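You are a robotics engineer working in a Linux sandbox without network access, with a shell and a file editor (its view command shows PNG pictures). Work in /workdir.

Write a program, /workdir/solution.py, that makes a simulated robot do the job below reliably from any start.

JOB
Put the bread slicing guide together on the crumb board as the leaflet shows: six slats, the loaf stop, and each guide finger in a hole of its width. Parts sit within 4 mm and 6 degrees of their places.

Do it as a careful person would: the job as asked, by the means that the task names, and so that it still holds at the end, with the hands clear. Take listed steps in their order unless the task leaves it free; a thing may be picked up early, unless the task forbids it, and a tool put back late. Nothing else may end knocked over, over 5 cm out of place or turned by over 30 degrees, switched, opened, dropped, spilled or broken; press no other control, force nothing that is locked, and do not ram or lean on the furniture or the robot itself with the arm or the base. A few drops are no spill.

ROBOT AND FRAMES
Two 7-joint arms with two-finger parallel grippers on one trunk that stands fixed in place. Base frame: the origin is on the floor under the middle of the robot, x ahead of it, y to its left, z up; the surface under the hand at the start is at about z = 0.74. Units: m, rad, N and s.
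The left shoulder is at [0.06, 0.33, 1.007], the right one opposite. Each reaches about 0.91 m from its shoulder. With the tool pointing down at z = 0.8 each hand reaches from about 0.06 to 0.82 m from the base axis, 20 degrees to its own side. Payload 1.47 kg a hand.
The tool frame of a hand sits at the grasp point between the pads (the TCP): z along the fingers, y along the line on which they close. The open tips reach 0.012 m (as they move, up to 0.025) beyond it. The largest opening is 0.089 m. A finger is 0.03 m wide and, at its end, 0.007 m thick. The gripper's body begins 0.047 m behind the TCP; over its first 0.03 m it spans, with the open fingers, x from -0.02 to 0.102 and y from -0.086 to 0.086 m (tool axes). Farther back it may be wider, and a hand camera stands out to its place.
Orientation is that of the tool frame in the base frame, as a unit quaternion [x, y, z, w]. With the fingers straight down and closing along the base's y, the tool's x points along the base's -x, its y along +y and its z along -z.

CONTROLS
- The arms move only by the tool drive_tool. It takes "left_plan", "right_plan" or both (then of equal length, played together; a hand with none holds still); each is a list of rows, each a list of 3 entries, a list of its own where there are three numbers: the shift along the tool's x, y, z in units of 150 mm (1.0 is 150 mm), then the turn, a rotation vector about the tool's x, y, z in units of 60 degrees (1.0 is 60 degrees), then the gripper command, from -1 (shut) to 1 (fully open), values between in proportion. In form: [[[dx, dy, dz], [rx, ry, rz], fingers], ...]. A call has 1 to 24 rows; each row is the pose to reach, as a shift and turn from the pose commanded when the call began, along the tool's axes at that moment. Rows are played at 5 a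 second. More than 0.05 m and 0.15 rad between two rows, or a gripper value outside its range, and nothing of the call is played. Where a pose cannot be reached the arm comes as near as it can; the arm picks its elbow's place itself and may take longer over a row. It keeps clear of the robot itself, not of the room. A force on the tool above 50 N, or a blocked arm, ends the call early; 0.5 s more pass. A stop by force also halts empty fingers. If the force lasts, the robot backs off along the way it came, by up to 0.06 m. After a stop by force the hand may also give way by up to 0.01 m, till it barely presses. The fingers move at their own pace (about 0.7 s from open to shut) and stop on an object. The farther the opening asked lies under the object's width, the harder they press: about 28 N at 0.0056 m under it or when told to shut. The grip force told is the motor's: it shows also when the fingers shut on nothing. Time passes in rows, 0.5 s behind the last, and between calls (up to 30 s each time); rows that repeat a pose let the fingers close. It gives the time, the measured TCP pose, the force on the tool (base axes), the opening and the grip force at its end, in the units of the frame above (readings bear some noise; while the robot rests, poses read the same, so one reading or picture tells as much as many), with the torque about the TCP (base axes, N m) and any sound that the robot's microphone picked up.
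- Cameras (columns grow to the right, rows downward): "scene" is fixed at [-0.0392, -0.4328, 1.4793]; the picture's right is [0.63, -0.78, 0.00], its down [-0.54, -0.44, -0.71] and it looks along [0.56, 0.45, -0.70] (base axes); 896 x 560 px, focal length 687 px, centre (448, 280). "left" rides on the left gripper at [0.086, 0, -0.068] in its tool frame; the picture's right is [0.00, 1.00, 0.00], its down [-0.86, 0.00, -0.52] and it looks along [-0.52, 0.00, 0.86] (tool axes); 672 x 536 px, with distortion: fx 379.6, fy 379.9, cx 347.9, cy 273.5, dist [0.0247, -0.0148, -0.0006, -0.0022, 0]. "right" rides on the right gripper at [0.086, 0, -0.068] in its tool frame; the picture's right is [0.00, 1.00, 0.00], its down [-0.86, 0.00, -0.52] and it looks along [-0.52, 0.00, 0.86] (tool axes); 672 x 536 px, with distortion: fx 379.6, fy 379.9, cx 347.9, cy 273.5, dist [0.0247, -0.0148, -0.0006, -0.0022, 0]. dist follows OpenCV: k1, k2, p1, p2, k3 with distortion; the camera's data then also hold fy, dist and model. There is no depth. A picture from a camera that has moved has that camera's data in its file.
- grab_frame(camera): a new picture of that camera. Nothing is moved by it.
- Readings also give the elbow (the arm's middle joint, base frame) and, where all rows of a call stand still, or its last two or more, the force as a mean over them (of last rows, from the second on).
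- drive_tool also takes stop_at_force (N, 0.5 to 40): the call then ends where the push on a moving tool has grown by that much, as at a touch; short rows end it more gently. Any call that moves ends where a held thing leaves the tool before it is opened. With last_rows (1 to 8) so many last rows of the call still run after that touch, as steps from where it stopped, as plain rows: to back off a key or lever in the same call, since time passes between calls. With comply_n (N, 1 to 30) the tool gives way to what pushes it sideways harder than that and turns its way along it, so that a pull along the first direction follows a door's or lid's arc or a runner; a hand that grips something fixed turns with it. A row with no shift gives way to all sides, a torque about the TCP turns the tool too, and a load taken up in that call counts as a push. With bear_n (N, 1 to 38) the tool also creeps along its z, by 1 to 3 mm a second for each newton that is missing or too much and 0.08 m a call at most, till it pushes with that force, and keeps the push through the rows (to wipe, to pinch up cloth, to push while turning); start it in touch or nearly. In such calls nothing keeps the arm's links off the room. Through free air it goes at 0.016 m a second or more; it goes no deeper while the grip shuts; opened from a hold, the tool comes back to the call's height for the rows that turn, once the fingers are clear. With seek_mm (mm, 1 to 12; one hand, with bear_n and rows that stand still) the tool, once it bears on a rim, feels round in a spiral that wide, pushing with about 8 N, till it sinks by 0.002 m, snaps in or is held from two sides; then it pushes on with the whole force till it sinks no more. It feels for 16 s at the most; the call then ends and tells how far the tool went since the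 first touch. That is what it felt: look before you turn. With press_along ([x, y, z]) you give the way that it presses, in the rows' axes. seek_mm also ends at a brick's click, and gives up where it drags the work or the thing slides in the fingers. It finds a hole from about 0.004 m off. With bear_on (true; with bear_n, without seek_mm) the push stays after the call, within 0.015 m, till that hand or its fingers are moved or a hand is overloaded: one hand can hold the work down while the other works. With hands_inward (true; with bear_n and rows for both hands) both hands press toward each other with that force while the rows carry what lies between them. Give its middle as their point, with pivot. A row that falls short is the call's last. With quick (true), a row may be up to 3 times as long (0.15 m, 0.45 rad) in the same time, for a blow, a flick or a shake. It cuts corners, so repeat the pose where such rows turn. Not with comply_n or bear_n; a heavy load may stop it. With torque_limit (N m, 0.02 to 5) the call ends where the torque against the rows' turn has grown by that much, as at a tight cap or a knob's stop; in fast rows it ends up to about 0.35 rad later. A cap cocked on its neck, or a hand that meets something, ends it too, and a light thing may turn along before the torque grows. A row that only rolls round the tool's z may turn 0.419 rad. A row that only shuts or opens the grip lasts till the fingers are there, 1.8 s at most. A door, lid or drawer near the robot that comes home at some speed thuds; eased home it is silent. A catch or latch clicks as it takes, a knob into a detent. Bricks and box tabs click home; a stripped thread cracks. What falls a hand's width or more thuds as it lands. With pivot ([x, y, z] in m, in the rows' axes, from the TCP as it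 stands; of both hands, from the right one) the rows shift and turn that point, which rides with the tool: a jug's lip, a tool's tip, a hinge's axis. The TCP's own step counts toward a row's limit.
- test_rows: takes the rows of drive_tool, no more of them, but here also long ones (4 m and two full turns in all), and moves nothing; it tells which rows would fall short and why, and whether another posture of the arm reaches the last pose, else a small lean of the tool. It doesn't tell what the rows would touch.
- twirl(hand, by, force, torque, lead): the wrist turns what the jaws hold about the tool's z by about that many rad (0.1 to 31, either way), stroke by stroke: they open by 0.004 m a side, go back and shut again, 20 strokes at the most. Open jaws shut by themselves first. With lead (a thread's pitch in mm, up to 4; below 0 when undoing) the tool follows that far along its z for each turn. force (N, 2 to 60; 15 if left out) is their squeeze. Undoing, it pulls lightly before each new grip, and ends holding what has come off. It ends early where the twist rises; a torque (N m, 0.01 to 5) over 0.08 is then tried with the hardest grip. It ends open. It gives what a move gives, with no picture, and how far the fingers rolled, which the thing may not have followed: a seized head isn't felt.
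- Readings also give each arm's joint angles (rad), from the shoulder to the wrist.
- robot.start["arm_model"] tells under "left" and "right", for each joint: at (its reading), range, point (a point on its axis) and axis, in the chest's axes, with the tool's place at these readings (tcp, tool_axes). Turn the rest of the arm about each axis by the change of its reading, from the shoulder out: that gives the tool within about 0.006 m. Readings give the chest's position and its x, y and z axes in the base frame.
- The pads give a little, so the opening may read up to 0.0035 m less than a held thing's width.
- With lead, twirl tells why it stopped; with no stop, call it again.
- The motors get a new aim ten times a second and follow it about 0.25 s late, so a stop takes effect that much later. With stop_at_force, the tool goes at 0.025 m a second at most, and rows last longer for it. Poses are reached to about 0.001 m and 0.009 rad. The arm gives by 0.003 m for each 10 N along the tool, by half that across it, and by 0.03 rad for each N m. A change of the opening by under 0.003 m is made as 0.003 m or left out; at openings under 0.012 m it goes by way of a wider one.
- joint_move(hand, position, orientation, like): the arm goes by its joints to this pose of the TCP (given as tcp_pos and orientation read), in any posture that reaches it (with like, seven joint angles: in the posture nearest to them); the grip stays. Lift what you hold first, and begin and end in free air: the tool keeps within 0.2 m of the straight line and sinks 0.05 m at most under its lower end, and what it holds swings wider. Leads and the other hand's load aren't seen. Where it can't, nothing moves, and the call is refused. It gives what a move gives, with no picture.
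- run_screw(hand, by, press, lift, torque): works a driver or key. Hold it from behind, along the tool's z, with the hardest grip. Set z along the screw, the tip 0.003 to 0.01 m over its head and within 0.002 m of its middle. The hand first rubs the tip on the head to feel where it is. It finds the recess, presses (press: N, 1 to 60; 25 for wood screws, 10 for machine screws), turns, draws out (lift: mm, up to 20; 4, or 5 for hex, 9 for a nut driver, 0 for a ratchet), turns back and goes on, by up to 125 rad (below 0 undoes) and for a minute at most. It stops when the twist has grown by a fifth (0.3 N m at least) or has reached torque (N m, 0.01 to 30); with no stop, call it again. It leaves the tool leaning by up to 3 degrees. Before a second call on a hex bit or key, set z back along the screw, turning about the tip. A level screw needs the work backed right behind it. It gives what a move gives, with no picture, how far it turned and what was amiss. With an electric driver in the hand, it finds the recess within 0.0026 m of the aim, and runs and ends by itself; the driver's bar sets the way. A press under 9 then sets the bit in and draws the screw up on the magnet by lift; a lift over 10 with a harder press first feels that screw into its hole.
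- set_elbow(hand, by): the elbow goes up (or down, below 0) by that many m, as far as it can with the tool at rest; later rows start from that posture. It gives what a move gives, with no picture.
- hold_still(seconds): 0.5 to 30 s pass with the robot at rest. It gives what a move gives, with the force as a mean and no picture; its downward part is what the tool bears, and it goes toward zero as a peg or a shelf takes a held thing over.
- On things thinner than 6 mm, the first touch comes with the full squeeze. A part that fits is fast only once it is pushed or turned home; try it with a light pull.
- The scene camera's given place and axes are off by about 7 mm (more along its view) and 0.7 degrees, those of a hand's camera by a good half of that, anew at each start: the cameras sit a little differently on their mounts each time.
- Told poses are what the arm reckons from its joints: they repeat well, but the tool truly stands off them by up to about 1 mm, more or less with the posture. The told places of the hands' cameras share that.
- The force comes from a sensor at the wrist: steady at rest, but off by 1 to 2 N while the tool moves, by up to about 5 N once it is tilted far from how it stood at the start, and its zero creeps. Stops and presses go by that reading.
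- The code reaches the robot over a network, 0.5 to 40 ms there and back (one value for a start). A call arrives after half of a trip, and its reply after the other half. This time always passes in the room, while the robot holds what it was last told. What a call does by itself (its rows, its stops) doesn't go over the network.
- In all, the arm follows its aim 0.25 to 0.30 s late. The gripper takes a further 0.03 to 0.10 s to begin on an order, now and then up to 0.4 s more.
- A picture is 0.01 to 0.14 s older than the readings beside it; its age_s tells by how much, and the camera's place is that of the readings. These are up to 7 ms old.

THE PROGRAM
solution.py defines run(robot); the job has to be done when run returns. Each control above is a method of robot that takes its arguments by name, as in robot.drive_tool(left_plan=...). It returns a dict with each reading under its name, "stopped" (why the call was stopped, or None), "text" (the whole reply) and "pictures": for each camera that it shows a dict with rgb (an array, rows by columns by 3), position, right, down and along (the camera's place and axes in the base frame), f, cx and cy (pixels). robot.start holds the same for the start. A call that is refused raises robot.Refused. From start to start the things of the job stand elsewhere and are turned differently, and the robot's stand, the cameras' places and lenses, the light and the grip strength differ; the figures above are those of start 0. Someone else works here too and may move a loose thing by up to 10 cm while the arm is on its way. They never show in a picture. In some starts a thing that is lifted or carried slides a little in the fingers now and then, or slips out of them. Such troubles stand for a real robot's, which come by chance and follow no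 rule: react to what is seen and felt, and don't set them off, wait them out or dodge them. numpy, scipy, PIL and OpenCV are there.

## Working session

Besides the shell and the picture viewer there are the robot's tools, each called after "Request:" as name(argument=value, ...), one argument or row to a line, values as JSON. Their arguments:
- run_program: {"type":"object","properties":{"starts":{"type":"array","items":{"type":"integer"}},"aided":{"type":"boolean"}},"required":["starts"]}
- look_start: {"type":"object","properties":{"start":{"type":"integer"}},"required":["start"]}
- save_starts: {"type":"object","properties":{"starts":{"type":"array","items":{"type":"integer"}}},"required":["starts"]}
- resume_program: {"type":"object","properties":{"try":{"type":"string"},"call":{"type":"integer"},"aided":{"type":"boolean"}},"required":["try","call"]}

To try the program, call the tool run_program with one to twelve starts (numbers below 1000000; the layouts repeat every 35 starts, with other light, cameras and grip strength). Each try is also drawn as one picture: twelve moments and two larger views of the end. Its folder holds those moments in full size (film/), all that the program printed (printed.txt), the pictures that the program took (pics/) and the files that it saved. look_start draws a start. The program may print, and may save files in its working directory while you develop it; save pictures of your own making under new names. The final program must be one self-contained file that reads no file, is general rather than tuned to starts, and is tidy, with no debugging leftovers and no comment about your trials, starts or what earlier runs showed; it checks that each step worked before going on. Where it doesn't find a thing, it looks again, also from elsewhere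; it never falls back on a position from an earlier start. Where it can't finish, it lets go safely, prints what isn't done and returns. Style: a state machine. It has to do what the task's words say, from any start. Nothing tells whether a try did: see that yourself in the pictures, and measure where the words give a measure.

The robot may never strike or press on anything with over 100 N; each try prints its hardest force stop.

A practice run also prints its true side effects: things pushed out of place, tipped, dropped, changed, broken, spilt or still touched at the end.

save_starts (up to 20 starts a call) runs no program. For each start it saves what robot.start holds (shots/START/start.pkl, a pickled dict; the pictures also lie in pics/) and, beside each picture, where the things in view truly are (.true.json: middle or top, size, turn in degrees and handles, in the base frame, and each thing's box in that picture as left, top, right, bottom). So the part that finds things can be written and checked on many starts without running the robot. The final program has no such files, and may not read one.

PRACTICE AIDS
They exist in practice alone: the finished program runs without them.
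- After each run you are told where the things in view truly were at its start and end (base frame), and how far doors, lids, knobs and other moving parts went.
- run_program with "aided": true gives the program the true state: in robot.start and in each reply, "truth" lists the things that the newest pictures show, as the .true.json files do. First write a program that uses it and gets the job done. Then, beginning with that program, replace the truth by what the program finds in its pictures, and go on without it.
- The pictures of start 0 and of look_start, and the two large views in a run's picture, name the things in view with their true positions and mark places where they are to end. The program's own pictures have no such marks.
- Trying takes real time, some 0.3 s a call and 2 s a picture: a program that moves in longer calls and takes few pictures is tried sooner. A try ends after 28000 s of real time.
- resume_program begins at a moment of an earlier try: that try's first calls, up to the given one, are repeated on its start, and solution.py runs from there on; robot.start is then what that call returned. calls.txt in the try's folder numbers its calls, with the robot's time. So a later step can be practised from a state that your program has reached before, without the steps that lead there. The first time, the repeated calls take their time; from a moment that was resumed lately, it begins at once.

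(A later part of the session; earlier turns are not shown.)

```bash
cd /workdir && sed -n 1,420p solution.py
```

```text
"""Puts the bread slicing guide together: slats, loaf stop, then the two rows of guide fingers.

The hand cameras find the things and are calibrated on the board. A planner chooses hand and grasp
for each part, and a state machine (class Job) fetches, seats and checks one part after the other.
Lengths are in m, angles in rad, and poses are 4 x 4 matrices in the base frame unless named otherwise.
"""
import contextlib
import functools
import itertools
from collections import namedtuple

import cv2
import numpy as np
from scipy.optimize import linear_sum_assignment
from scipy.spatial.transform import Rotation


# ---------------------------------------------------------------- geometry

UP = np.array([0.0, 0.0, 1.0])
SIGNS = np.array(list(itertools.product((-1, 1), repeat=3)))


def pose(shift=(0, 0, 0), turn=(0, 0, 0)):
    """Pose, or stack of poses, from a shift and a rotation vector."""
    shift, turn = np.broadcast_arrays(np.asarray(shift, float), np.asarray(turn, float))
    result = np.zeros(shift.shape[:-1] + (4, 4))
    rotations = Rotation.from_rotvec(turn.reshape(-1, 3).copy()).as_matrix()
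    result[..., :3, :3] = rotations.reshape(shift.shape + (3,))
    result[..., :3, 3] = shift
    result[..., 3, 3] = 1
    return result


def frame(x_axis, y_axis, z_axis, origin):
    columns = np.stack(np.broadcast_arrays(x_axis, y_axis, z_axis, origin), -1)
    result = np.zeros(columns.shape[:-2] + (4, 4))
    result[..., :3, :] = columns
    result[..., 3, 3] = 1
    return result


def invert(poses):
    result = np.zeros_like(poses)
    result[..., :3, :3] = np.swapaxes(poses[..., :3, :3], -1, -2)
    result[..., :3, 3:] = -result[..., :3, :3] @ poses[..., :3, 3:]
    result[..., 3, 3] = 1
    return result


def carry(place, points):
    return points @ place[:3, :3].T + place[:3, 3]


def shifted(poses, shift):
    return pose(shift) @ poses


def turn_of(poses):
    return Rotation.from_matrix(poses[..., :3, :3]).as_rotvec()


def difference(first, second):
    """Distance and angle between two poses."""
    step = invert(first) @ second
    return length(step[..., :3, 3]), length(turn_of(step))


def length(vectors):
    return np.linalg.norm(vectors, axis=-1)


def unit(vectors):
    return vectors / np.maximum(length(vectors)[..., None], 1e-12)


def dot(first, second):
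    return (first * second).sum(-1)


def wrap(angle):
    return (angle + np.pi) % (2 * np.pi) - np.pi


class Boxes(namedtuple("Boxes", "poses halves colours")):
    """A set of boxes: their poses, half sizes and colour classes."""

    @staticmethod
    def join(sets):
        return Boxes(*(np.concatenate(field) for field in zip(*sets)))

    @staticmethod
    def spanning(spans, colour):
        """Boxes along the axes, each given as (x0, x1, y0, y1, z0, z1)."""
        spans = np.reshape(spans, (-1, 3, 2))
        return Boxes(pose(spans.mean(2)), np.ptp(spans, axis=2) / 2, np.full(len(spans), colour))

    def at(self, place):
        return self._replace(poses=place @ self.poses)

    def grown(self, margin):
        return self._replace(halves=self.halves + margin)

    def entries(self, origin, targets):
        """Where the rays to the targets enter each box: 1 is at the target, infinity is a miss."""
        inverse = invert(self.poses)
        start = (inverse[:, :3, :3] @ origin + inverse[:, :3, 3])[:, None]
        way = (targets - origin) @ self.poses[:, :3, :3]
        way[np.abs(way) < 1e-9] = 1e-9
        middle, half = -start / way, self.halves[:, None] / np.abs(way)
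        enter, leave = (middle - half).max(2), (middle + half).min(2)
        return np.where((enter < leave) & (leave > 0), enter, np.inf).T

    def gaps(self, poses, halves, enough=0.03):
        """Least gap from these boxes to others, whose poses may be stacked in any shape."""
        shape = poses.shape[:-2]
        halves = np.broadcast_to(halves, shape + (3,)).reshape(-1, 3)
        poses = poses.reshape(-1, 4, 4)
        least = np.full(len(poses), enough)
        radii = length(halves)
        for inverse, own in zip(invert(self.poses), self.halves):
            centres = carry(inverse, poses[:, :3, 3])
            near = np.flatnonzero(length(np.maximum(np.abs(centres) - own, 0)) - radii < least)
            if len(near):
                gap = separation(own, centres[near], inverse[:3, :3] @ poses[near, :3, :3], halves[near])
                least[near] = np.minimum(least[near], gap)
        return least.reshape(shape)

    def clearance(self, body, places):
        """Least gap from these boxes to a body of boxes, for each of its places."""
        return self.gaps(places[..., None, :, :] @ body.poses, body.halves).min(-1)

    def lowest(self, places):
        """Height of the lowest corner, for each of the places."""
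        poses = places[..., None, :, :] @ self.poses
        return (poses[..., 2, 3] - dot(np.abs(poses[..., 2, :3]), self.halves)).min(-1)


def separation(own, centres, rotations, halves):
    """Widest gap along the separating axes between a box at the origin and each of some others."""
    sizes = np.abs(rotations)
    first = np.abs(centres) - own - (sizes @ halves[..., None])[..., 0]
    second = np.abs((centres[:, None] @ rotations)[:, 0]) - own @ sizes - halves
    a, b = [1, 2, 0], [2, 0, 1]
    apart = np.abs(centres[:, b, None] * rotations[:, a] - centres[:, a, None] * rotations[:, b])
    taken = (own[a, None] * sizes[:, b] + own[b, None] * sizes[:, a]
             + halves[:, None, a] * sizes[:, :, b] + halves[:, None, b] * sizes[:, :, a])
    sine = np.sqrt(np.maximum(1 - rotations ** 2, 0))
    crossed = np.where(sine > 0.05, (apart - taken) / np.maximum(sine, 0.05), -1)
    return np.maximum(np.maximum(first, second).max(1), crossed.max((1, 2)))


# ---------------------------------------------------------------- the things

TABLE_Z = 0.74
UNSEEN, BLUE, BROWN, WOOD, PALE, BLACK, MOTLEY = range(7)
HALF_TURNS = pose(turn=np.pi * np.vstack([np.zeros(3), np.eye(3)]))


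class Kind:
    """Shape and colour of a sort of thing, in a frame at its middle.

    Its outline is a box, with the edges of its two z faces chamfered and the others slightly so.
    """

    def __init__(self, name, size, colour, chamfer=0.0, spans=None):
        self.name, self.colour = name, colour
        self.half = np.array(size) / 2
        self.long_axis = self.half.argmax()
        cuts = chamfer * np.array([(1, 1, 0), (0.3, 0, 1), (0, 0.3, 1)])
        self.corners = np.vstack([SIGNS * (self.half - cut) for cut in cuts])
        self.core = np.array(list(itertools.product(*(
            np.linspace(0.0035 - half, half - 0.0035, min(int(half / 0.0059) + 1, 12)) for half in self.half))))
        self.boxes = Boxes.spanning(spans or np.stack([-self.half, self.half], 1), colour)
        square = size[0] == size[1]
        self.symmetries = np.vstack([HALF_TURNS, HALF_TURNS @ pose(turn=UP * np.pi / 2)]) if square else HALF_TURNS

    def resting(self, axis=2):
        """Its pose over a spot of the table when that one of its axes is upright, and its half sizes then."""
        rotation = np.roll(np.eye(3), 2 - axis, 0)
        half = rotation @ self.half
        return frame(*rotation.T, UP * half[2]), half

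    def levelled(self, place):
        """The pose at which it rests on the table, if this one is close to it; else the pose as it is."""
        axis = np.abs(place[2, :3]).argmax()
        tilt = np.cross(place[:3, axis] * np.sign(place[2, axis]), UP)
        level = frame(*(pose(turn=tilt) @ place)[:3, :3].T, [*place[:2, 3], TABLE_Z + self.half[axis]])
        return level if length(carry(level, self.corners) - carry(place, self.corners)).max() < 0.004 else place

    def on_table(self, place):
        """Whether it rests on the table with a whole face."""
        return np.sort(carry(place, SIGNS * self.half)[:, 2])[3] < TABLE_Z + 0.003

    def rolled(self, place):
        """The poses, turned about its long axis, at which one of its other axes lies level."""
        along = place[:3, self.long_axis]
        others = np.delete(place[:3, :3], self.long_axis, 1).T
        angles = np.arctan2(-others[:, 2], np.cross(along, others)[:, 2])
        return place @ pose(turn=np.outer(angles, np.eye(3)[self.long_axis]))


SLAT = Kind("slat", (0.024, 0.135, 0.012), BROWN, 0.002)
STOP = Kind("loaf stop", (0.012, 0.135, 0.080), BROWN, 0.002)
NARROW = Kind("narrow guide finger", (0.012, 0.012, 0.105), WOOD, 0.0015)
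MEDIUM = Kind("medium guide finger", (0.018, 0.012, 0.105), WOOD, 0.0015)
WIDE = Kind("wide guide finger", (0.026, 0.012, 0.105), WOOD, 0.0015)
FINGERS = (NARROW, MEDIUM, WIDE)
RACK = Kind("rack", (0.176, 0.092, 0.028), PALE)
BOARD = Kind("crumb board", (0.280, 0.184, 0.032), WOOD, spans=[
    (-0.14, 0.14, 0.060, 0.092, -0.016, 0.016), (-0.14, 0.14, -0.092, -0.060, -0.016, 0.016),
    (-0.14, -0.13, -0.06, 0.06, -0.016, 0.004), (0.13, 0.14, -0.06, 0.06, -0.016, 0.004),
    (-0.13, 0.13, -0.06, 0.06, -0.016, -0.008)])
LEAFLET = Kind("leaflet", (0.020, 0.420, 0.300), MOTLEY)
LEAFLET_FOOT = Kind("leaflet's foot", (0.200, 0.420, 0.006), PALE)
LEAFLET_ON_FOOT = pose((-0.1, 0, 0), (0, np.radians(28), 0)) @ pose((0.01, 0, 0.15))
PARTS = {STOP: 1, SLAT: 6, WIDE: 4, MEDIUM: 4, NARROW: 4}

# The board's seats, in its own frame; the loaf stop is at its -x end.
PLAY = 0.0004
STOP_X, STOP_FLOOR = -0.119, -0.006
NOTCH_XS, NOTCH_FLOOR, RAIL_Y = (-0.088, -0.049, -0.010, 0.029, 0.068, 0.107), 0.004, 0.060
HOLES = ((-0.101, NARROW), (-0.085, NARROW), (-0.066, MEDIUM), (-0.044, MEDIUM), (-0.018, WIDE), (0.012, WIDE))
HOLE_Y, HOLE_FLOOR = 0.080, -0.006
RACK_HOLES, RACK_FLOOR = list(itertools.product((-0.06, 0.0, 0.06), (-0.028, 0.028))), -0.008


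class Thing:
    """Something on the table. A part also knows the seat that it sits in, if any."""

    def __init__(self, kind, place, seat=None):
        self.kind, self.pose, self.seat = kind, place, seat

    @property
    def boxes(self):
        return self.kind.boxes.at(self.pose)

    @property
    def position(self):
        return self.pose[:3, 3]


class Seat:
    """A place for a part: in the board (with its step of the leaflet), in a rack or on the table.

    The part stands there with the given axis upright, on a floor that lies some depth under the holder's top.
    Seats with the same hold allow the same grasps.
    """

    def __init__(self, holder, kind, floor, step=None, axis=2):
        self.holder, self.kind, self.floor, self.step = holder, kind, floor, step
        self.local = floor @ kind.resting(axis)[0]
        self.depth = max(holder.kind.half[2] - floor[2, 3], 0)
        self.hold = kind, axis, step is not None and kind in FINGERS

    @property
    def pose(self):
        return self.holder.pose @ self.local

    def holds(self, part, laxity=1):
        """Whether a part's pose is that of this seat, well within what the job allows, or within some times that."""
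        distances, angles = difference(self.pose, part.pose @ part.kind.symmetries)
        return part.kind is self.kind and distances[0] < laxity * 0.003 and angles.min() < laxity * np.radians(5)


def board_seats(board):
    seats = [Seat(board, SLAT, pose((x, 0, NOTCH_FLOOR)), step=2) for x in NOTCH_XS]
    seats.append(Seat(board, STOP, pose((STOP_X, 0, STOP_FLOOR)), step=3))
    for step, side in ((4, 1), (5, -1)):
        seats += [Seat(board, kind, pose((x, side * HOLE_Y, HOLE_FLOOR)), step) for x, kind in HOLES]
    return seats


def board_edges():
    """The edges of the rails' top faces."""
    end, side = BOARD.half[:2]
    lines = [((-end, side), (end, side)), ((end, side), (end, RAIL_Y)), ((-end, RAIL_Y), (-end, side))]
    for x, kind in HOLES:
        dx, dy = kind.half[:2] + PLAY
        ring = [(x - dx, HOLE_Y - dy), (x + dx, HOLE_Y - dy), (x + dx, HOLE_Y + dy), (x - dx, HOLE_Y + dy)]
        lines += zip(ring, ring[1:] + ring[:1])
    for x, kind in [(STOP_X, STOP)] + [(x, SLAT) for x in NOTCH_XS]:
        dx, dy = kind.half[:2] + PLAY
        notch = [(x + dx, RAIL_Y), (x + dx, dy), (x - dx, dy), (x - dx, RAIL_Y)]
        lines += zip(notch, notch[1:])
    lines = np.concatenate([np.array(lines), np.full((len(lines), 2, 1), BOARD.half[2])], 2)
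    lines = np.concatenate([lines, lines[:, ::-1] * [1, -1, 1]])
    return along_lines(lines[:, 0], lines[:, 1], 0.004)


def along_lines(starts, ends, spacing):
    """Evenly spread points inside some line segments, with the direction and the number of the line at each."""
    counts = np.maximum((length(ends - starts) / spacing).astype(int), 1)
    line = np.repeat(np.arange(len(counts)), counts)
    share = np.concatenate([np.arange(1, count + 1) / (count + 1) for count in counts])
    return starts[line] + share[:, None] * (ends - starts)[line], unit(ends - starts)[line], line


BOARD_EDGES = board_edges()
TABLE = Thing(Kind("table", (3.0, 3.0, 0.1), BLUE), pose(UP * (TABLE_Z - 0.05)))
NO_BOXES = Boxes(np.zeros((0, 4, 4)), np.zeros((0, 3)), np.zeros(0, int))


# ---------------------------------------------------------------- the robot's body

MAX_OPENING = 0.089
PAD_HALF_WIDTH, PAD_LENGTH = 0.015, 0.039
CAMERA_PITCH = np.radians(31.12)
UPPER_ARM, FOREARM = np.hypot(0.293, 0.0525), np.hypot(0.3425, 0.0775)
UPPER_ARM_BEND, FOREARM_BEND = np.arctan2(0.0525, 0.293), np.arctan2(0.0775, 0.3425)
WRIST_OFFSET, WRIST_TO_TCP = 0.076, 0.247
MAX_STRETCH, MAX_ROLL = 0.645, 2.95
FOREARM_HALF = np.array([0.05, 0.08, 0.11])
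FINGERS_DOWN = pose(turn=(0, np.pi, 0))
PALM = Boxes.spanning([(-0.022, 0.031, -0.051, 0.051, -0.075, -0.047),
                       (-0.034, 0.037, -0.051, 0.051, -0.150, -0.075),
                       (-0.056, -0.030, -0.022, 0.022, -0.119, -0.077),
                       (0.037, 0.085, -0.006, 0.006, -0.122, -0.083),
                       (-0.043, 0.043, -0.043, 0.043, -0.290, -0.150)], BLACK)
SHOULDER = Boxes.spanning([(-0.11, 0.11, -0.11, 0.11, -0.3, 0.35)], PALE)
CAMERA_HOUSING = Boxes(pose([(0.093, 0, -0.080)], (0, -CAMERA_PITCH, 0)), np.full((1, 3), 0.0135), np.array([BLACK]))


def tip_of(opening):
    """How far the fingertips stand out beyond the TCP; they swing on links."""
    return np.sqrt(0.055 ** 2 - (opening / 2 - 0.009) ** 2) - 0.030


def jaw_boxes(opening):
    """Pads (the first two boxes), finger backs and links, in the tool frame."""
    inner, tip = opening / 2, tip_of(opening)
    swing = np.arcsin((inner - 0.009) / 0.055)
    pivot, joint = np.array([0, 0.035, -0.091]), np.array([0, inner + 0.009, tip - 0.046])
    knee = pivot + 0.051 * np.array([0, np.sin(swing + 0.40), np.cos(swing + 0.40)])
    sets = [Boxes.spanning([(-0.0155, 0.0155, inner, inner + 0.007, tip - PAD_LENGTH, tip)], BLACK),
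            Boxes.spanning([(-0.008, 0.008, inner, inner + 0.013, tip - 0.045, tip - 0.009)], BLACK)]
    root = np.array([0, 0.02, -0.076])
    for start, end, half_width in ((joint, root, 0.014), (joint, knee, 0.012), (knee, pivot, 0.007)):
        way = unit(end - start)
        place = frame([1, 0, 0], np.cross(way, [1, 0, 0]), way, (start + end) / 2)
        half = np.array([[half_width, 0.007, length(end - start) / 2 + 0.005]])
        sets.append(Boxes(place[None], half, np.array([BLACK])))
    return Boxes.join([boxes.at(side) for boxes in sets for side in (np.eye(4), pose(turn=UP * np.pi))])


def hand_boxes(opening):
    """The whole hand, in the tool frame, with some room round all that lies behind the fingers."""
    jaws = jaw_boxes(opening).grown(np.repeat([0, 0.001], [4, 6])[:, None])
    return Boxes.join([jaws, PALM.grown(0.003), CAMERA_HOUSING.grown(0.003)])


def tool_pose(position, heading, lean=0.0):
    """Tool pose with the camera toward the heading, and the fingers leaning that way from straight down."""
    yaw, pitch = np.multiply.outer(heading + np.pi, UP), np.multiply.outer(lean, (0, 1, 0))
    return pose(position, yaw) @ FINGERS_DOWN @ pose(turn=pitch)


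class Posture:
    """The arm with its elbow up, at a stack of tool poses."""

    def __init__(self, shoulder, tools):
        axis = tools[..., :3, 2]
        flange = tools[..., :3, 3] - WRIST_TO_TCP * axis
        forearm = unit(flange - shoulder)
        for _ in range(6):
            offset = unit(forearm - dot(forearm, axis)[..., None] * axis)
            self.wrist = flange - WRIST_OFFSET * offset
            span = self.wrist - shoulder
            self.stretch = length(span)
            ahead = unit(span * [1, 1, 0])
            rise = np.arcsin(span[..., 2] / self.stretch)
            upper = rise + corner_angle(UPPER_ARM, self.stretch, FOREARM)
            lower = rise - corner_angle(FOREARM, self.stretch, UPPER_ARM) - FOREARM_BEND
            forearm = np.cos(lower)[..., None] * ahead + np.sin(lower)[..., None] * UP
        hinge = unit(np.cross(forearm, axis))
        self.forearm = frame(np.cross(hinge, forearm), hinge, forearm, self.wrist - 0.06 * forearm)
        self.heading = np.arctan2(ahead[..., 1], ahead[..., 0])
        self.lean = np.pi / 2 - upper - UPPER_ARM_BEND
        self.fold = upper + UPPER_ARM_BEND - lower
        self.bend = np.arccos(np.clip(dot(forearm, axis), -1, 1))
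        self.roll = np.arctan2(dot(offset, tools[..., :3, 1]), dot(offset, tools[..., :3, 0]))

    def reachable(self, slack=0.0):
        """Whether the arm gets there, with a slack from 0 to 1 left to the limits of its joints."""
        return ((self.stretch < MAX_STRETCH - 0.004 * slack) & (self.stretch > 0.2)
                & (np.abs(self.roll) < MAX_ROLL - 0.15 * slack) & (self.bend > 0.2 + 0.1 * slack) & (self.bend < 2.2))

    def joints(self, side):
        """Joint angles of the left (side 1) or right (side -1) arm."""
        return np.array([-side * self.heading, self.lean, 0, self.fold, 0, self.bend, side * self.roll]).tolist()


def corner_angle(first, second, opposite):
    return np.arccos(np.clip((first ** 2 + second ** 2 - opposite ** 2) / (2 * first * second), -1, 1))


# ---------------------------------------------------------------- pictures

TABLE_TINT = np.array([-0.20, 0.17])
Edges = namedtuple("Edges", "points pixels normals weights sought")
FLAT = np.array([0.01, 0.01, 0.0004, 0.002, 0.002, 0.1])
FREE = np.array([0.01, 0.01, 0.01, 0.1, 0.1, 0.1])
ENOUGH_EDGES = 21


class Fit(namedtuple("Fit", "pose agreeing sought")):
    """A measured pose, with the weight of the edges that agree with it and of all that should be in view."""

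    @property
    def share(self):
        return self.agreeing / max(self.sought, 1)

    @property
    def support(self):
        """Like the share, but less where few edges are in view."""
        return self.agreeing / max(self.sought, ENOUGH_EDGES)


def told_camera(picture):
    place = frame(picture["right"], picture["down"], picture["along"], picture["position"])
```

```bash
cd /workdir && cat src/p7_job.py | sed -n 1,330p
```

```text
# ---------------------------------------------------------------- the job

SURVEY_SPOTS = np.array([(0.50, 0.45), (0.76, 0.42), (0.70, 0.10), (0.48, 0.10)])
CLOSE_VIEWS = ((-1.9, 0), (0, 0.35), (1.9, 0))
MAX_SETBACKS, MAX_SEARCHES, MAX_ATTEMPTS, MAX_STOP_JAMS = 12, 3, 6, 3
MAX_PROUD = 0.0045
IN_HAND = np.array([0.001, 0.0005, 0.001, 0.005, 0.012, 0.005])
SLID_IN_HAND = np.array([0.005, 0.0005, 0.005, 0.025, 0.08, 0.025])


def sidestep(count, size):
    """A level step in a direction that differs with each count; none for a count under 1."""
    return size * (count > 0) * np.array([np.cos(2.4 * count), np.sin(2.4 * count), 0])


class Job:
    """The state machine. Each state is a method that does one step, checks it and returns the next state.

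    A step that fails raises a Setback. That, a refused call or any other error leads to the state recover.
    """

    def __init__(self, robot):
        self.robot = robot
        self.hands = left, right = Hand(robot, "left", 1), Hand(robot, "right", -1)
        left.partner, right.partner = right, left
        self.scene = Scene()
        self.move, self.shots, self.shunned = None, [], []
        self.calibrated, self.checked_step = False, None
        self.fewest_open = len(self.scene.seats)
        self.surveys = self.searches = self.setbacks = self.attempts = self.jams = 0

    def run(self):
        state = self.withdraw
        while state:
            try:
                state = state()
            except Exception as trouble:
                print(f"{state.__name__}: {trouble}")
                self.setbacks += 1
                state = self.recover if self.setbacks < 2 * MAX_SETBACKS else self.report

    # ---- finding things

    def withdraw(self):
        """Gets the hands clear, to look at everything anew."""
        for hand in self.hands:
            hand.go_home()
            hand.let_go(MAX_OPENING)
        self.move = None
        return self.survey if self.setbacks < MAX_SETBACKS else self.report

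    def survey(self):
        """Takes pictures of the whole table, each time from somewhat different places."""
        self.shots = []
        for hand in self.hands:
            for x, y in SURVEY_SPOTS + sidestep(self.surveys, 0.04)[:2]:
                hand.swing_to(hand.viewpoint(x, y * hand.side))
                self.shots.append(hand.look())
            hand.swing_to(hand.home)
        self.surveys += 1
        return self.look_closely

    def look_closely(self):
        """Takes pictures from all round the board, and round the spots where something unknown seemed to lie."""
        board = self.scene.board.pose if self.calibrated else self.scene.board_guesses(Chart(self.shots))[0]
        for hand in self.hands:
            obstacles = self.scene.obstacles(hand)
            spots = [board[:3, 3]] + [spot for spot in self.scene.suspects if spot[1] * hand.side > 0]
            for spot, (turn, lean) in itertools.product(spots, CLOSE_VIEWS):
                view = hand.view_of(spot, turn + sidestep(self.surveys - 1, 0.4)[0], lean)
                if hand.posture(view).reachable() and free_room(hand, view, hand.body(), obstacles) > 0.025:
                    hand.travel(view, obstacles)
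                    self.shots.append(hand.look())
            hand.go_home()
        return self.locate if self.calibrated else self.calibrate

    def calibrate(self):
        """Learns from the pictures of the board how the cameras sit on the hands."""
        guesses = self.scene.board_guesses(Chart(self.shots))
        fit, errors = max((calibration(self.hands, guess, self.shots) for guess in guesses),
                          key=lambda result: result[0].support)
        if fit.support < 0.8:
            raise Setback("the pictures of the board do not agree")
        for hand, error in zip(self.hands, errors):
            hand.mount_error = error
        for shot in self.shots:
            shot.classify()
        self.scene.board.pose, self.calibrated = fit.pose, True
        return self.locate

    def locate(self):
        """Finds all the things. If a part stays missing after some more looks, the work goes on without it."""
        self.scene.review(self.shots)
        self.checked_step = self.scene.due_step()
        if not self.scene.missing():
            self.searches = 0
        elif self.searches < MAX_SEARCHES:
            self.searches += 1
            print("not found yet: " + ", ".join(kind.name for kind in self.scene.missing()))
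            return self.survey
        return self.choose

    # ---- bringing a part to its seat

    def choose(self):
        """Plans the next move. A step of the leaflet is done only when fresh pictures show its seats filled."""
        open_seats = len(self.scene.open_seats())
        if self.scene.due_step() != self.checked_step:
            return self.withdraw
        if not open_seats:
            return self.report
        if open_seats < self.fewest_open:
            self.fewest_open, self.setbacks = open_seats, 0
        self.move = Planner(self.scene, self.hands, self.shunned).next_move(may_nudge=self.setbacks < MAX_SETBACKS / 2)
        self.shunned.append(self.move.part.pose @ self.move.pick)
        self.attempts = self.jams = 0
        for hand in self.hands:
            if hand is not self.move.hand or hand.twisted():
                hand.go_home()
        return self.approach

    def approach(self):
        """Goes over the part, and makes sure twice on the way down that it still lies there."""
        hand, part, move = self.move.hand, self.move.part, self.move
        hand.travel(lookout(move), self.scene.obstacles(hand))
        hand.set_opening(MAX_OPENING)
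        shot = hand.look()
        if part.seat:
            self.scene.update(part.seat.holder, [shot])
        self.confirm(part, shot)
        hand.set_opening(move.opening)
        hand.go_straight(clear_of(part, part.pose @ move.pick, move.opening))
        self.confirm(part, hand.look())
        return self.nudge if isinstance(move, Nudge) else self.grip

    def confirm(self, part, shot):
        spread = IN_SEAT if part.seat else FLAT if part.kind.on_table(part.pose) else AT_REST
        measured = self.scene.update(part, [shot], spread).support > 0.66
        if not self.scene.shows(part, [shot], 0.6 if measured else 0.85):
            raise Setback(f"the {part.kind.name} is not where it was")

    def grip(self):
        """Takes the part and lifts it free. One that is stuck, or brings its holder along, is put back."""
        hand, part, move = self.move.hand, self.move.part, self.move
        pick = part.pose @ move.pick
        hand.settle(clear_of(part, pick, move.opening))
        tare = hand.weight()
        if hand.feel(pick, TOUCH):
            raise Setback(f"the hand met something on its way to the {part.kind.name}")
        hand.settle(pick)
        if not hand.take(move.width, yielding=not part.seat and not part.kind.on_table(part.pose)):
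            hand.let_go(move.opening)
            raise Setback(f"the jaws did not close on the {part.kind.name}")
        hand.load = Thing(part.kind, invert(move.grasp))
        self.scene.parts.remove(part)
        stuck = hand.feel(out_of_place(part, hand.pose), PULL) or hand.weight() - tare > MAX_WEIGHT
        self.check_hold()
        return self.put_back if stuck else self.carry

    def put_back(self):
        """Lets a stuck part go where it was. A loose one may be cocked in a seat, and gets a press on its high end."""
        hand, part, move = self.move.hand, self.move.part, self.move
        hand.feel(part.pose @ move.pick, PUSH)
        hand.let_go(move.opening)
        self.scene.parts.append(part)
        hand.go_straight(clear_of(part, hand.pose, move.opening))
        hand.go_home()
        self.move = None if part.seat else Planner(self.scene, self.hands).nudge(part, [np.zeros(3)])
        if not self.move:
            raise Setback(f"the {part.kind.name} did not come along")
        return self.approach

    def nudge(self):
        """Presses on the part with the shut fingertips and drags it. New pictures will show what has come of it."""
        hand, part, move = self.move.hand, self.move.part, self.move
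        self.setbacks += 1
        if not hand.feel(shifted(part.pose @ move.pick, -UP * 0.025), TOUCH):
            raise Setback(f"the {part.kind.name} was not felt")
        hand.drag(move.way)
        return self.withdraw

    def carry(self):
        """Brings the part close to its seat, and measures there how it lies in the hand."""
        hand, seat = self.move.hand, self.move.seat
        self.attempts += 1
        if self.attempts > MAX_ATTEMPTS:
            raise Setback(f"the {seat.kind.name} cannot be brought into its seat")
        fits = []
        for view in self.load_views():
            hand.travel(view, self.scene.obstacles(hand))
            self.check_hold()
            shot = hand.look(past_load=False)
            fits.append(self.measure_load(shot))
            if fits[-1].support > 0.75:
                break
        fits = [fit for fit in fits if fit.share > 0.75]
        if not fits:
            self.attempts = MAX_ATTEMPTS
            raise Setback(f"the {seat.kind.name} cannot be made out in the hand")
        hand.load.pose = max(fits, key=lambda fit: fit.agreeing).pose
        self.find_holder(shot)
        self.move = Planner(self.scene, self.hands).placement(self.move, [seat] + self.scene.due_seats())
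        hand.load.pose = invert(self.move.grasp)
        return self.align if self.move.seat is seat else self.carry

    def load_views(self):
        """Yields poses near the seat that the hand gets to, first those where its load stands out from the ground."""
        hand, seat, boxes = self.move.hand, self.move.seat, self.scene.boxes()
        hover = over_seat(seat, seat.pose @ invert(hand.load.pose))
        high = raised(hover, hand.body(), TABLE_Z + 0.04 if seat.holder is TABLE else TRAVEL_Z)
        views = drawn_in(hand, shifted(high, np.outer((0, 0.05, -0.05, 0.1, -0.1), unit(high[:3, 1] * [1, 1, 0]))))
        alike = Boxes(*(field[boxes.colours == seat.kind.colour] for field in boxes)).grown(0.004)

        def blur(view):
            outline = carry(view @ hand.load.pose, seat.kind.corners)
            hits = alike.entries((view @ hand.told_mount)[:3, 3], outline)
            return np.isfinite(hits).any(1).mean() + 3 * length(view[:3, 3] - high[:3, 3])

        obstacles = self.scene.obstacles(hand)
        for view in sorted(views[free_room(hand, views, hand.body(), obstacles) > 0.005], key=blur) + [hover]:
            if route(hand, hand.pose, view, hand.body(), obstacles):
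                yield view

    def check_hold(self):
        if not self.move.hand.holds():
            raise Setback(f"the {self.move.part.kind.name} has left the hand")

    def measure_load(self, shot):
        """Fits the held part in the tool frame: as it was gripped, unless it clearly fits better as having slid."""
        load, blockers = self.move.hand.load, self.scene.boxes()
        searches = (IN_HAND, (6, 4, 2)), (SLID_IN_HAND, (12, 6, 3, 2)), (SLID_IN_HAND, (24, 12, 6, 3, 2))
        fits = [measure(load.kind, shot.tool @ load.pose, [shot], blockers, spread, reaches, shot.tool)
                for spread, reaches in searches]
        doubts = [10 * shot.sees_through(load.kind.boxes.at(fit.pose)) for fit in fits]
        fits = [fit._replace(agreeing=fit.agreeing * (1 - doubt)) for fit, doubt in zip(fits, doubts)]
        best = fits[np.argmax([fit.agreeing - 1.5 * index for index, fit in enumerate(fits)])]
        return best._replace(pose=invert(shot.tool) @ best.pose)

    def find_holder(self, shot):
        holder, hand = self.move.seat.holder, self.move.hand
        if holder is not TABLE:
            fit = self.scene.update(holder, [shot], extra=hand.load.boxes.at(shot.tool))
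            if fit.share < 0.66 and fit.sought > ENOUGH_EDGES / 2:
                raise Setback(f"the {holder.kind.name} is not where it was")

    def align(self):
        """Holds the part just over its seat, by a picture taken from right there; after jams, a little aside."""
        hand, seat, grasp = self.move.hand, self.move.seat, self.move.grasp
        hand.travel(over_seat(seat, seat.pose @ grasp), self.scene.obstacles(hand))
        self.find_holder(hand.look())
        hand.settle(shifted(over_seat(seat, seat.pose @ grasp), sidestep(self.jams - 1, 0.0008)))
        self.check_hold()
        return self.insert

    def insert(self):
        """Lowers the part till it bears, and checks that it does so on the floor of its seat.

        A jam turns the loaf stop in the jaws, which hardly shows from edge-on; so that part is soon gripped anew.
        """
        hand, seat = self.move.hand, self.move.seat
        hover = hand.pose
        seated = shifted(hover, -UP * (seat.depth + HOVER))
        bears = hand.feel(shifted(seated, -UP * 0.011), PUSH)
        self.check_hold()
        if bears and hand.pose[2, 3] - seated[2, 3] < (HOVER if seat.holder is TABLE else MAX_PROUD):
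            return self.release
        hand.go_straight(hover)
        self.jams += 1
        if seat.kind is STOP and self.jams >= MAX_STOP_JAMS:
            self.attempts = MAX_ATTEMPTS
        return self.carry

    def release(self):
        """Lets go, draws back, and checks in a picture that the part has stayed."""
        hand, part, seat = self.move.hand, self.move.part, self.move.seat
        hand.let_go(self.move.width + RELEASE_ROOM)
        part.pose, part.seat = seat.pose, None if seat.holder is TABLE else seat
        self.scene.parts.append(part)
        hand.go_straight(clear_of(part, hand.pose, hand.opening))
        hand.rise()
        if seat.holder is TABLE:
            self.setbacks += 1
            if not part.kind.on_table(part.pose) or self.setbacks >= MAX_SETBACKS:
                return self.withdraw
        if not self.scene.shows(part, [hand.look()]):
            raise Setback(f"the {part.kind.name} has not stayed where it was put")
        self.move = None
        return self.choose

    # ---- coping with setbacks, and ending

    def recover(self):
        """A part that is still in the hand gets another attempt, or else is put down. Then all is looked at anew."""
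        if not self.move:
            return self.withdraw
        hand = self.move.hand
        hand.pause()
        if hand.holds() and self.attempts < MAX_ATTEMPTS and self.setbacks < MAX_SETBACKS:
            self.attempts += 1
            return self.carry
        if hand.holds():
            return self.put_down
        hand.load = None
        return self.withdraw

    def put_down(self):
        """Lowers what the hand holds till it bears, on a clear spot of the table if it gets there, and lets go."""
        hand = self.move.hand
        for _ in range(3):
            with contextlib.suppress(Setback):
                hand.rise()
                move = Planner(self.scene, self.hands).placement(self.move, [])
                hand.travel(drawn_in(hand, shifted(move.seat.pose @ move.grasp, UP * 0.06)), self.scene.obstacles(hand))
                break
        if hand.holds():
            hand.feel(shifted(hand.pose, UP * (TABLE_Z + 0.001 - hand_boxes(hand.opening).lowest(hand.pose))), TOUCH)
        hand.let_go(hand.opening + 2 * RELEASE_ROOM)
        return self.withdraw

    def report(self):
        undone = [f"{seat.kind.name} (step {seat.step})" for seat in self.scene.open_seats()]
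        print("Not done: " + ", ".join(undone) if undone else "The slicing guide is put together.")
        return None


def run(robot):
    Job(robot).run()
```

```bash
cd /workdir && cat src/p7_job.py | sed -n 330,700p
```

```text
(no output)
```

```bash
cd /workdir && cat src/p3_vision.py
```

```text
# ---------------------------------------------------------------- pictures

TABLE_TINT = np.array([-0.20, 0.17])
Edges = namedtuple("Edges", "points pixels normals weights sought")
FLAT = np.array([0.01, 0.01, 0.0004, 0.002, 0.002, 0.1])
FREE = np.array([0.01, 0.01, 0.01, 0.1, 0.1, 0.1])
ENOUGH_EDGES = 21


class Fit(namedtuple("Fit", "pose agreeing sought")):
    """A measured pose, with the weight of the edges that agree with it and of all that should be in view."""

    @property
    def share(self):
        return self.agreeing / max(self.sought, 1)

    @property
    def support(self):
        """Like the share, but less where few edges are in view."""
        return self.agreeing / max(self.sought, ENOUGH_EDGES)


def told_camera(picture):
    place = frame(picture["right"], picture["down"], picture["along"], picture["position"])
    return pose(place[:3, 3], turn_of(place))


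def sample(image, pixels, interpolation=cv2.INTER_LINEAR):
    pixels = pixels.astype(np.float32)
    return cv2.remap(image, pixels[..., 0], pixels[..., 1], interpolation)


class Shot:
    """A picture of a hand camera, with a colour class for each pixel. Boxes on the tool hide a part of it."""

    def __init__(self, hand, picture, hidden):
        self.hand, self.hidden = hand, hidden
        self.told = told_camera(picture)
        self.tool = self.told @ invert(hand.told_mount)
        self.focal = np.array([picture["f"], picture.get("fy", picture["f"])])
        self.centre = np.array([picture["cx"], picture["cy"]]) - 0.5
        self.distortion = picture.get("dist", np.zeros(5))
        self.image = np.asarray(picture["rgb"], np.float32)
        self.classify()

    @property
    def camera(self):
        return self.told @ self.hand.mount_error

    def pixels(self, points):
        """Pixels of points given in the camera's frame."""
        flat = points[..., :2] / np.maximum(points[..., 2:], 1e-3)
        x, y = np.moveaxis(np.clip(flat, -3, 3), -1, 0)
        k1, k2, p1, p2, k3 = self.distortion
        square = np.minimum(x * x + y * y, 1.6)
        radial = 1 + square * (k1 + square * (k2 + square * k3))
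        bent = np.stack([x * radial + 2 * p1 * x * y + p2 * (square + 2 * x * x),
                         y * radial + 2 * p2 * x * y + p1 * (square + 2 * y * y)], -1)
        return bent * self.focal + self.centre

    def project(self, points):
        return self.pixels(carry(invert(self.camera), points))

    def classes_at(self, points):
        framed = np.pad(self.classes, 1)
        pixels = np.clip(self.project(points) + 1.5, 0, np.array(framed.shape[::-1]) - 1).astype(int)
        return framed[pixels[..., 1], pixels[..., 0]]

    def outline_mask(self, boxes):
        mask = np.zeros(self.image.shape[:2], np.uint8)
        for place, half in zip(boxes.poses, boxes.halves):
            corners = np.round(self.project(carry(place, SIGNS * half))).astype(np.int32)
            cv2.fillConvexPoly(mask, cv2.convexHull(corners), 1)
        return mask

    def classify(self):
        """Colour classes, judged against the table's blue so that the camera's cast drops out."""
        self.mask = self.outline_mask(self.hidden.at(self.tool))
        smooth = cv2.GaussianBlur(self.image, (0, 0), 1.0) + 4
        tint = np.log(smooth[..., ::2] / smooth[..., 1:2])
        light = smooth[..., 1]
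        usable = ((self.mask == 0) & (light > 50))[::4, ::4]
        tints, lights = tint[::4, ::4][usable], light[::4, ::4][usable]
        if self.hand.table_tint is None:
            self.hand.table_tint = tints[np.argsort(tints[:, 1] - tints[:, 0])[int(0.9 * len(tints))]]
        table = length(tints - self.hand.table_tint) < 0.08
        if table.mean() > 0.1:
            self.hand.table_tint, self.hand.table_light = np.median(tints[table], 0), np.median(lights[table])
        red, blue = np.moveaxis(tint - self.hand.table_tint + TABLE_TINT, -1, 0)
        light = light / self.hand.table_light
        classes = np.where(light > 0.6, PALE, BLACK).astype(np.uint8)
        classes[blue < -0.15] = WOOD
        classes[(red > 0.025) & (red + 0.75 * blue > -0.005) & (light < 1.35)] = BROWN
        clipped = cv2.dilate((smooth.max(2) > 250).astype(np.uint8), np.ones((7, 7), np.uint8))
        classes[(blue - red > 0.2) & (light < 2) & (clipped == 0)] = BLUE
        classes[self.mask > 0] = UNSEEN
        self.classes = classes

    def agreement(self, kind, place, blockers):
        """Share of the points in a thing that show its colour, of those in plain view; 1 if too few are."""
        points = carry(place, kind.core)
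        classes = self.classes_at(points)
        entries = blockers.grown(0.002).entries(self.camera[:3, 3], points)
        clear = ~np.isin(classes, (UNSEEN, BLACK)) & (entries > 1).all(1)
        return np.mean(classes[clear] == kind.colour) if clear.mean() > 0.25 else 1.0

    def sees_through(self, boxes):
        """The share of their outline, short of its rim, in which the table shows."""
        inner = cv2.erode(self.outline_mask(boxes), np.ones((7, 7), np.uint8)) > 0
        return np.sum(self.classes[inner] == BLUE) / max(inner.sum(), 1)

    def votes(self, points, colour, known):
        """For each point, how much this picture speaks for an unknown thing of that colour there; 0 if it is hidden."""
        classes = self.classes_at(points)
        margins = np.where(known.colours == colour, 0.0015, -0.001)
        entries = known.grown(margins[:, None]).entries(self.camera[:3, 3], points)
        explained = np.isin(known.colours[entries.argmin(1)], (colour, MOTLEY)) & np.isfinite(entries.min(1))
        votes = np.where(classes == colour, np.where(explained, 0.1, 1), -1.5)
        return votes * (entries.min(1) > 1) * ~np.isin(classes, (UNSEEN, BLACK))

    def find_edges(self, kind, place, blockers, reach):
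        """Looks for a thing's edges within reach (pixels) of where its pose puts them.

        Each edge in view has about the same weight, however many points it has.
        """
        eye = self.camera[:3, 3]
        points, ways, lines, outward = edge_points(kind, carry(invert(place), eye))
        pixels = self.project(carry(place, points))
        tangents = unit(self.project(carry(place, points + 0.001 * ways)) - pixels)
        normals = tangents[:, ::-1] * [-1, 1]
        normals *= np.sign(dot(self.project(carry(place, points + 0.001 * outward)) - pixels, normals))[:, None]
        border = reach + 4
        clear = ((pixels > border) & (pixels < np.array(self.image.shape[1::-1]) - border)).all(1)
        for step in (-3, 0, 3):
            clear &= sample(self.mask, (pixels + step * normals)[None], cv2.INTER_NEAREST)[0] == 0
        if len(blockers.poses):
            entries = blockers.grown(0.0005).entries(eye, carry(place, points + 0.001 * outward))
            clear &= entries.min(1) > 0.995
            if kind not in (BOARD, RACK):
                behind = entries.argmin(1)
                clear &= np.isinf(entries.min(1)) | (blockers.colours[behind] != kind.colour)
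        points, lines, pixels, normals, tangents = (row[clear] for row in (points, lines, pixels, normals, tangents))
        if not len(points):
            return Edges(points, pixels, normals, np.zeros(0), 0)
        offsets, found = self.strongest_steps(kind, pixels, normals, tangents, reach)
        weights = np.minimum(8 / np.bincount(lines)[lines], 1)
        pixels = pixels + offsets[:, None] * normals
        return Edges(points[found], pixels[found], normals[found], weights[found], weights.sum())

    def strongest_steps(self, kind, pixels, normals, tangents, reach):
        """Along each normal, the offset of the best step out of the thing's colour."""
        steps = np.arange(-reach - 2.5, reach + 2.6, 0.5)
        line = pixels[:, None] + steps[:, None] * normals[:, None]
        profile = sum(sample(self.image, line + side * tangents[:, None]) for side in (-1, 0, 1)) / 3
        own = sample(self.classes, line, cv2.INTER_NEAREST) == kind.colour
        change = profile[:, 5:-3] - profile[:, 3:-5]
        inside, outside = own[:, :-8], own[:, 8:]
        if kind in (BOARD, RACK):
            slope, belief = -change[..., :2].mean(2), 0.3 + 0.7 * inside
        else:
            slope, belief = length(change), (0.3 + 0.7 * inside) * (1 - 0.9 * outside)
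        strength = slope / np.sqrt(profile[:, 4:-4].mean(2) + 10) * belief
        peaks = (slope[:, 1:-1] >= slope[:, 2:]) & (slope[:, 1:-1] > slope[:, :-2])
        scores = np.minimum(strength[:, 1:-1], 2.5) * peaks * np.exp(-0.5 * (steps[5:-5] / reach) ** 2)
        rows, best = np.arange(len(pixels)), scores.argmax(1)
        before, peak, after = (slope[rows, best + step] for step in range(3))
        fraction = 0.25 * (before - after) / np.minimum(before - 2 * peak + after, -1e-6)
        return steps[5:-5][best] + fraction, scores.max(1) > 0.35


def edge_points(kind, eye):
    """Points on the edges by which a thing is measured from this eye, as along_lines gives them, and the ways out."""
    if kind in (BOARD, RACK):
        ring = np.array([(1, 1, 1), (1, -1, 1), (-1, -1, 1), (-1, 1, 1)]) * kind.half
        points, ways, lines = BOARD_EDGES if kind is BOARD else along_lines(ring, np.roll(ring, -1, 0), 0.005)
        return points, ways, lines, np.cross(UP, ways)
    ahead = unit(-eye)
    across = unit(np.cross(ahead, np.eye(3)[np.abs(ahead).argmin()]))
    rays = (kind.corners - eye) @ np.stack([across, np.cross(ahead, across), ahead], 1)
    flat = (rays[:, :2] / np.maximum(rays[:, 2:], 1e-3)).astype(np.float32)
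    ring = kind.corners[cv2.convexHull(flat, returnPoints=False)[:, 0]]
    spans = np.roll(ring, -1, 0) - ring
    long = length(spans) > 0.005
    spacing = np.clip(length(spans[long]) / 12, 0.0015, 0.025 * max(length(eye), 0.08))
    points, ways, lines = along_lines(ring[long], (ring + spans)[long], spacing)
    outward = unit(np.cross(ways, points - eye))
    return points, ways, lines, outward * np.sign(dot(outward, points))[:, None]


def adjust(kind, shots, blockers, place_of, camera_of, spread, reaches):
    """Finds the unknowns that lay a thing's edges on those of the pictures.

    place_of(x) and camera_of(x, shot) give the poses for the unknowns x, which are expected within their
    spread of zero. Gives x and the fit.
    """
    x = np.zeros(len(spread))
    nudges = np.diag(spread * 1e-3)
    for reach in reaches:
        edges = [shot.find_edges(kind, shot.camera @ invert(camera_of(x, shot)) @ place_of(x),
                                 blockers, reach) for shot in shots]

        def misses(x):
            place = place_of(x)
            return np.concatenate([
                dot(shot.pixels(carry(invert(camera_of(x, shot)) @ place, points)) - pixels, normals)
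                for shot, (points, pixels, normals, *_) in zip(shots, edges)])

        miss = misses(x)
        slopes = np.stack([misses(x + nudge) - miss for nudge in nudges], 1) * 1e3
        step = np.zeros(len(x))
        for scale in np.maximum(reach * np.array([1, 0.5, 0.3, 0.2, 0.2]), 0.4):
            weights = 0.15 / (scale ** 2 + (miss + slopes @ step) ** 2)
            step = -np.linalg.solve(slopes.T @ (slopes * weights[:, None]) + np.eye(len(x)),
                                    slopes.T @ (weights * miss) + x / spread)
        x = x + step * spread
    agreeing = np.concatenate([edge.weights for edge in edges]) @ (np.abs(misses(x)) < 1.2)
    return x, Fit(place_of(x), agreeing, sum(edge.sought for edge in edges))


def measure(kind, guess, shots, blockers, spread=FLAT, reaches=(8, 5, 3, 2), pivot=None):
    """A thing's pose near a guess. The spread is along the pivot's axes, or else the base axes at its middle."""
    pivot = pose(guess[:3, 3]) if pivot is None else pivot
    relative = invert(pivot) @ guess

    def place_of(x):
        return pivot @ pose(x[:3], x[3:]) @ relative

    return adjust(kind, shots, blockers, place_of, lambda x, shot: shot.camera, spread, reaches)[1]


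def calibration(hands, guess, shots):
    """Fits the board's pose and the mounts of the hand cameras to pictures of the board from all round.

    Gives the board's fit and the error of each mount.
    """
    spread = np.concatenate([FLAT] + [[0.004] * 3 + [0.012] * 3] * len(hands)
                            + [[0.0004] * 3 + [0.0008] * 3] * len(shots))

    def part(x, index):
        return pose(x[6 * index:6 * index + 3], x[6 * index + 3:6 * index + 6])

    def camera_of(x, shot):
        return shot.told @ part(x, 1 + len(hands) + shots.index(shot)) @ part(x, 1 + hands.index(shot.hand))

    x, fit = adjust(BOARD, shots, NO_BOXES, lambda x: guess @ part(x, 0), camera_of, spread, (14, 10, 6, 4, 2, 2))
    return fit, [part(x, 1 + index) for index in range(len(hands))]


class Chart:
    """What some pictures show at each cell of a grid over the table."""

    CELL = 0.004
    XS, YS = np.arange(0.16, 1.16, CELL), np.arange(-0.84, 0.84, CELL)

    def __init__(self, shots):
        self.shots = shots
        self.grid = np.stack(np.meshgrid(self.XS, self.YS, TABLE_Z, indexing="ij"), -1)[:, :, 0]
        self.layers = {}
        blue = cv2.morphologyEx(self.bare(0).astype(np.uint8), cv2.MORPH_OPEN, np.ones((12, 12), np.uint8))
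        self.table = np.zeros(blue.shape, np.float32)
        if blue.any():
            cv2.fillConvexPoly(self.table, cv2.convexHull(cv2.findNonZero(blue)), 1)
        self.near_table = cv2.dilate(self.table, np.ones((11, 11), np.uint8))

    def count(self, height, *colours):
        """In how many pictures each cell, at this height over the table, shows one of the colours."""
        if height not in self.layers:
            self.layers[height] = np.array([shot.classes_at(self.grid + UP * height) for shot in self.shots])
        return np.isin(self.layers[height], colours).sum(0).astype(np.float32)

    def share(self, height, colours, others):
        own = self.count(height, *colours)
        return self.near_table * own / (own + self.count(height, *others) + 0.2)

    def bare(self, height):
        """Cells through which some picture sees the table."""
        return np.minimum(self.count(height, BLUE), 1)

    def empty(self, height):
        """Cells that are bare or lie beyond the table's edges."""
        return np.maximum(self.bare(height), 0.8 * (1 - self.table))

    def outside(self, place, half):
        """Cells that a rectangle leaves free."""
        return (np.abs(carry(invert(place), self.grid)[..., :2]) > half[:2]).any(-1)

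    def roomy_spots(self, radius):
        """Evenly spread points of the table that lie at least that far from its edges."""
        inner = cv2.distanceTransform(np.pad(self.table, 1).astype(np.uint8), cv2.DIST_L2, 3)[1:-1, 1:-1]
        return self.grid[::10, ::10][inner[::10, ::10] * self.CELL > radius]

    def scan(self, half, inside, around, yaws, band=0.012, strictness=1):
        """Yields the poses of rectangles on the table, by how well they fit the maps for inside and rim."""
        size = int((length(half[:2]) + 2 * band) / self.CELL) + 1
        dx, dy = np.mgrid[-size:size + 1, -size:size + 1] * self.CELL
        best, best_yaw = np.zeros(inside.shape, np.float32), np.zeros(inside.shape)
        for yaw in yaws:
            out = np.maximum(np.abs(dx * np.cos(yaw) + dy * np.sin(yaw)) - half[0],
                             np.abs(dy * np.cos(yaw) - dx * np.sin(yaw)) - half[1])
            filled, rimmed = (
                cv2.filter2D(image, -1, (kernel / kernel.sum()).astype(np.float32), borderType=cv2.BORDER_CONSTANT)
                for image, kernel in ((inside, out < 0), (around, (out > 0.002) & (out < 0.002 + band))))
            score = filled ** strictness * rimmed
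            best_yaw[score > best] = yaw
            best = np.maximum(best, score)
        while best.max() > 0.3:
            cell = np.unravel_index(best.argmax(), best.shape)
            place = pose(self.grid[cell], UP * best_yaw[cell])
            yield place
            best *= self.outside(place, half + 0.012)


class Space:
    """The space over the table, in cells, without those through which some picture sees the table."""

    HEIGHTS = np.arange(0.002, 0.15, Chart.CELL)

    def __init__(self, chart):
        self.shots, self.random = chart.shots, np.random.default_rng(0)
        self.corner = chart.grid[0, 0] + UP * self.HEIGHTS[0]
        self.scores = np.zeros(chart.table.shape + self.HEIGHTS.shape, np.float32)
        self.points = (chart.grid[chart.near_table > 0][:, None] + self.HEIGHTS[:, None] * UP).reshape(-1, 3)
        for shot in self.shots:
            self.points = self.points[shot.classes_at(self.points) != BLUE]
        self.classes = np.array([shot.classes_at(self.points) for shot in self.shots])
        self.traces = self.points[:0]

    def cells(self, points):
        indices = np.clip((points - self.corner) / Chart.CELL + 0.5, 0, np.array(self.scores.shape) - 1).astype(int)
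        return tuple(np.moveaxis(indices, -1, 0))

    def trace(self, colour, known):
        """Scores the cells by what speaks for a thing of that colour besides the known ones."""
        counts = (self.classes == colour).sum(0)
        points = self.points[counts >= 2]
        points = points[known.gaps(pose(points), np.zeros(3), enough=0.001) > 0]
        votes = np.array([shot.votes(points, colour, known) for shot in self.shots])
        scores = votes.sum(0) / ((votes != 0).sum(0) + 1)
        self.scores[:] = -0.5
        self.scores[self.cells(self.points[(counts == 1) & ((self.classes != UNSEEN).sum(0) == 1)])] = 0.3
        self.scores[self.cells(points)] = scores
        self.traces = points[scores > 0.35]

    def rule_out(self, kind, place):
        """Keeps later searches away from this pose."""
        near = (np.abs(carry(invert(place), self.traces)) < kind.half + 0.008).all(1)
        self.scores[self.cells(self.traces[near])] = 0
        self.traces = self.traces[~near]

    def search(self, kind, level):
        """The pose at which a thing best fills the traced cells, by ever finer random steps; None if it fills too few.

        With level, only poses are tried at which it rests on the table with a face.
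        """
        if len(self.traces) < 12:
            return None
        if level:
            spots = self.random.choice(self.traces, 1500) * [1, 1, 0] + UP * TABLE_Z
            floors = pose(spots, np.outer(self.random.uniform(0, np.pi, len(spots)), UP))
            poses = np.concatenate([floors @ kind.resting(axis)[0] for axis in range(3)])
        else:
            poses = pose(self.random.choice(self.traces, 12000), Rotation.random(12000, self.random).as_rotvec())
        for spread in np.geomspace(1, 0.1, 9):
            points = kind.core @ np.swapaxes(poses[:, :3, :3], 1, 2) + poses[:, None, :3, 3]
            scores = self.scores[self.cells(points)].mean(1) - 10 * np.maximum(TABLE_Z - points[..., 2].min(1), 0)
            best = poses[np.argsort(-scores)[:60]]
            shifts, turns = spread * self.random.normal(size=(2, 20, len(best), 3))
            if level:
                upright = np.abs(best[:, 2, :3])
                shifts, turns = shifts * (1 - upright), turns * upright
            steps = pose(shifts * (0.003 + 0.2 * kind.half), turns * (0.06 + 3 * kind.half))
            poses = np.concatenate([best, (best @ steps).reshape(-1, 4, 4)])
        return best[0] if scores.max() > 0.1 else None
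```

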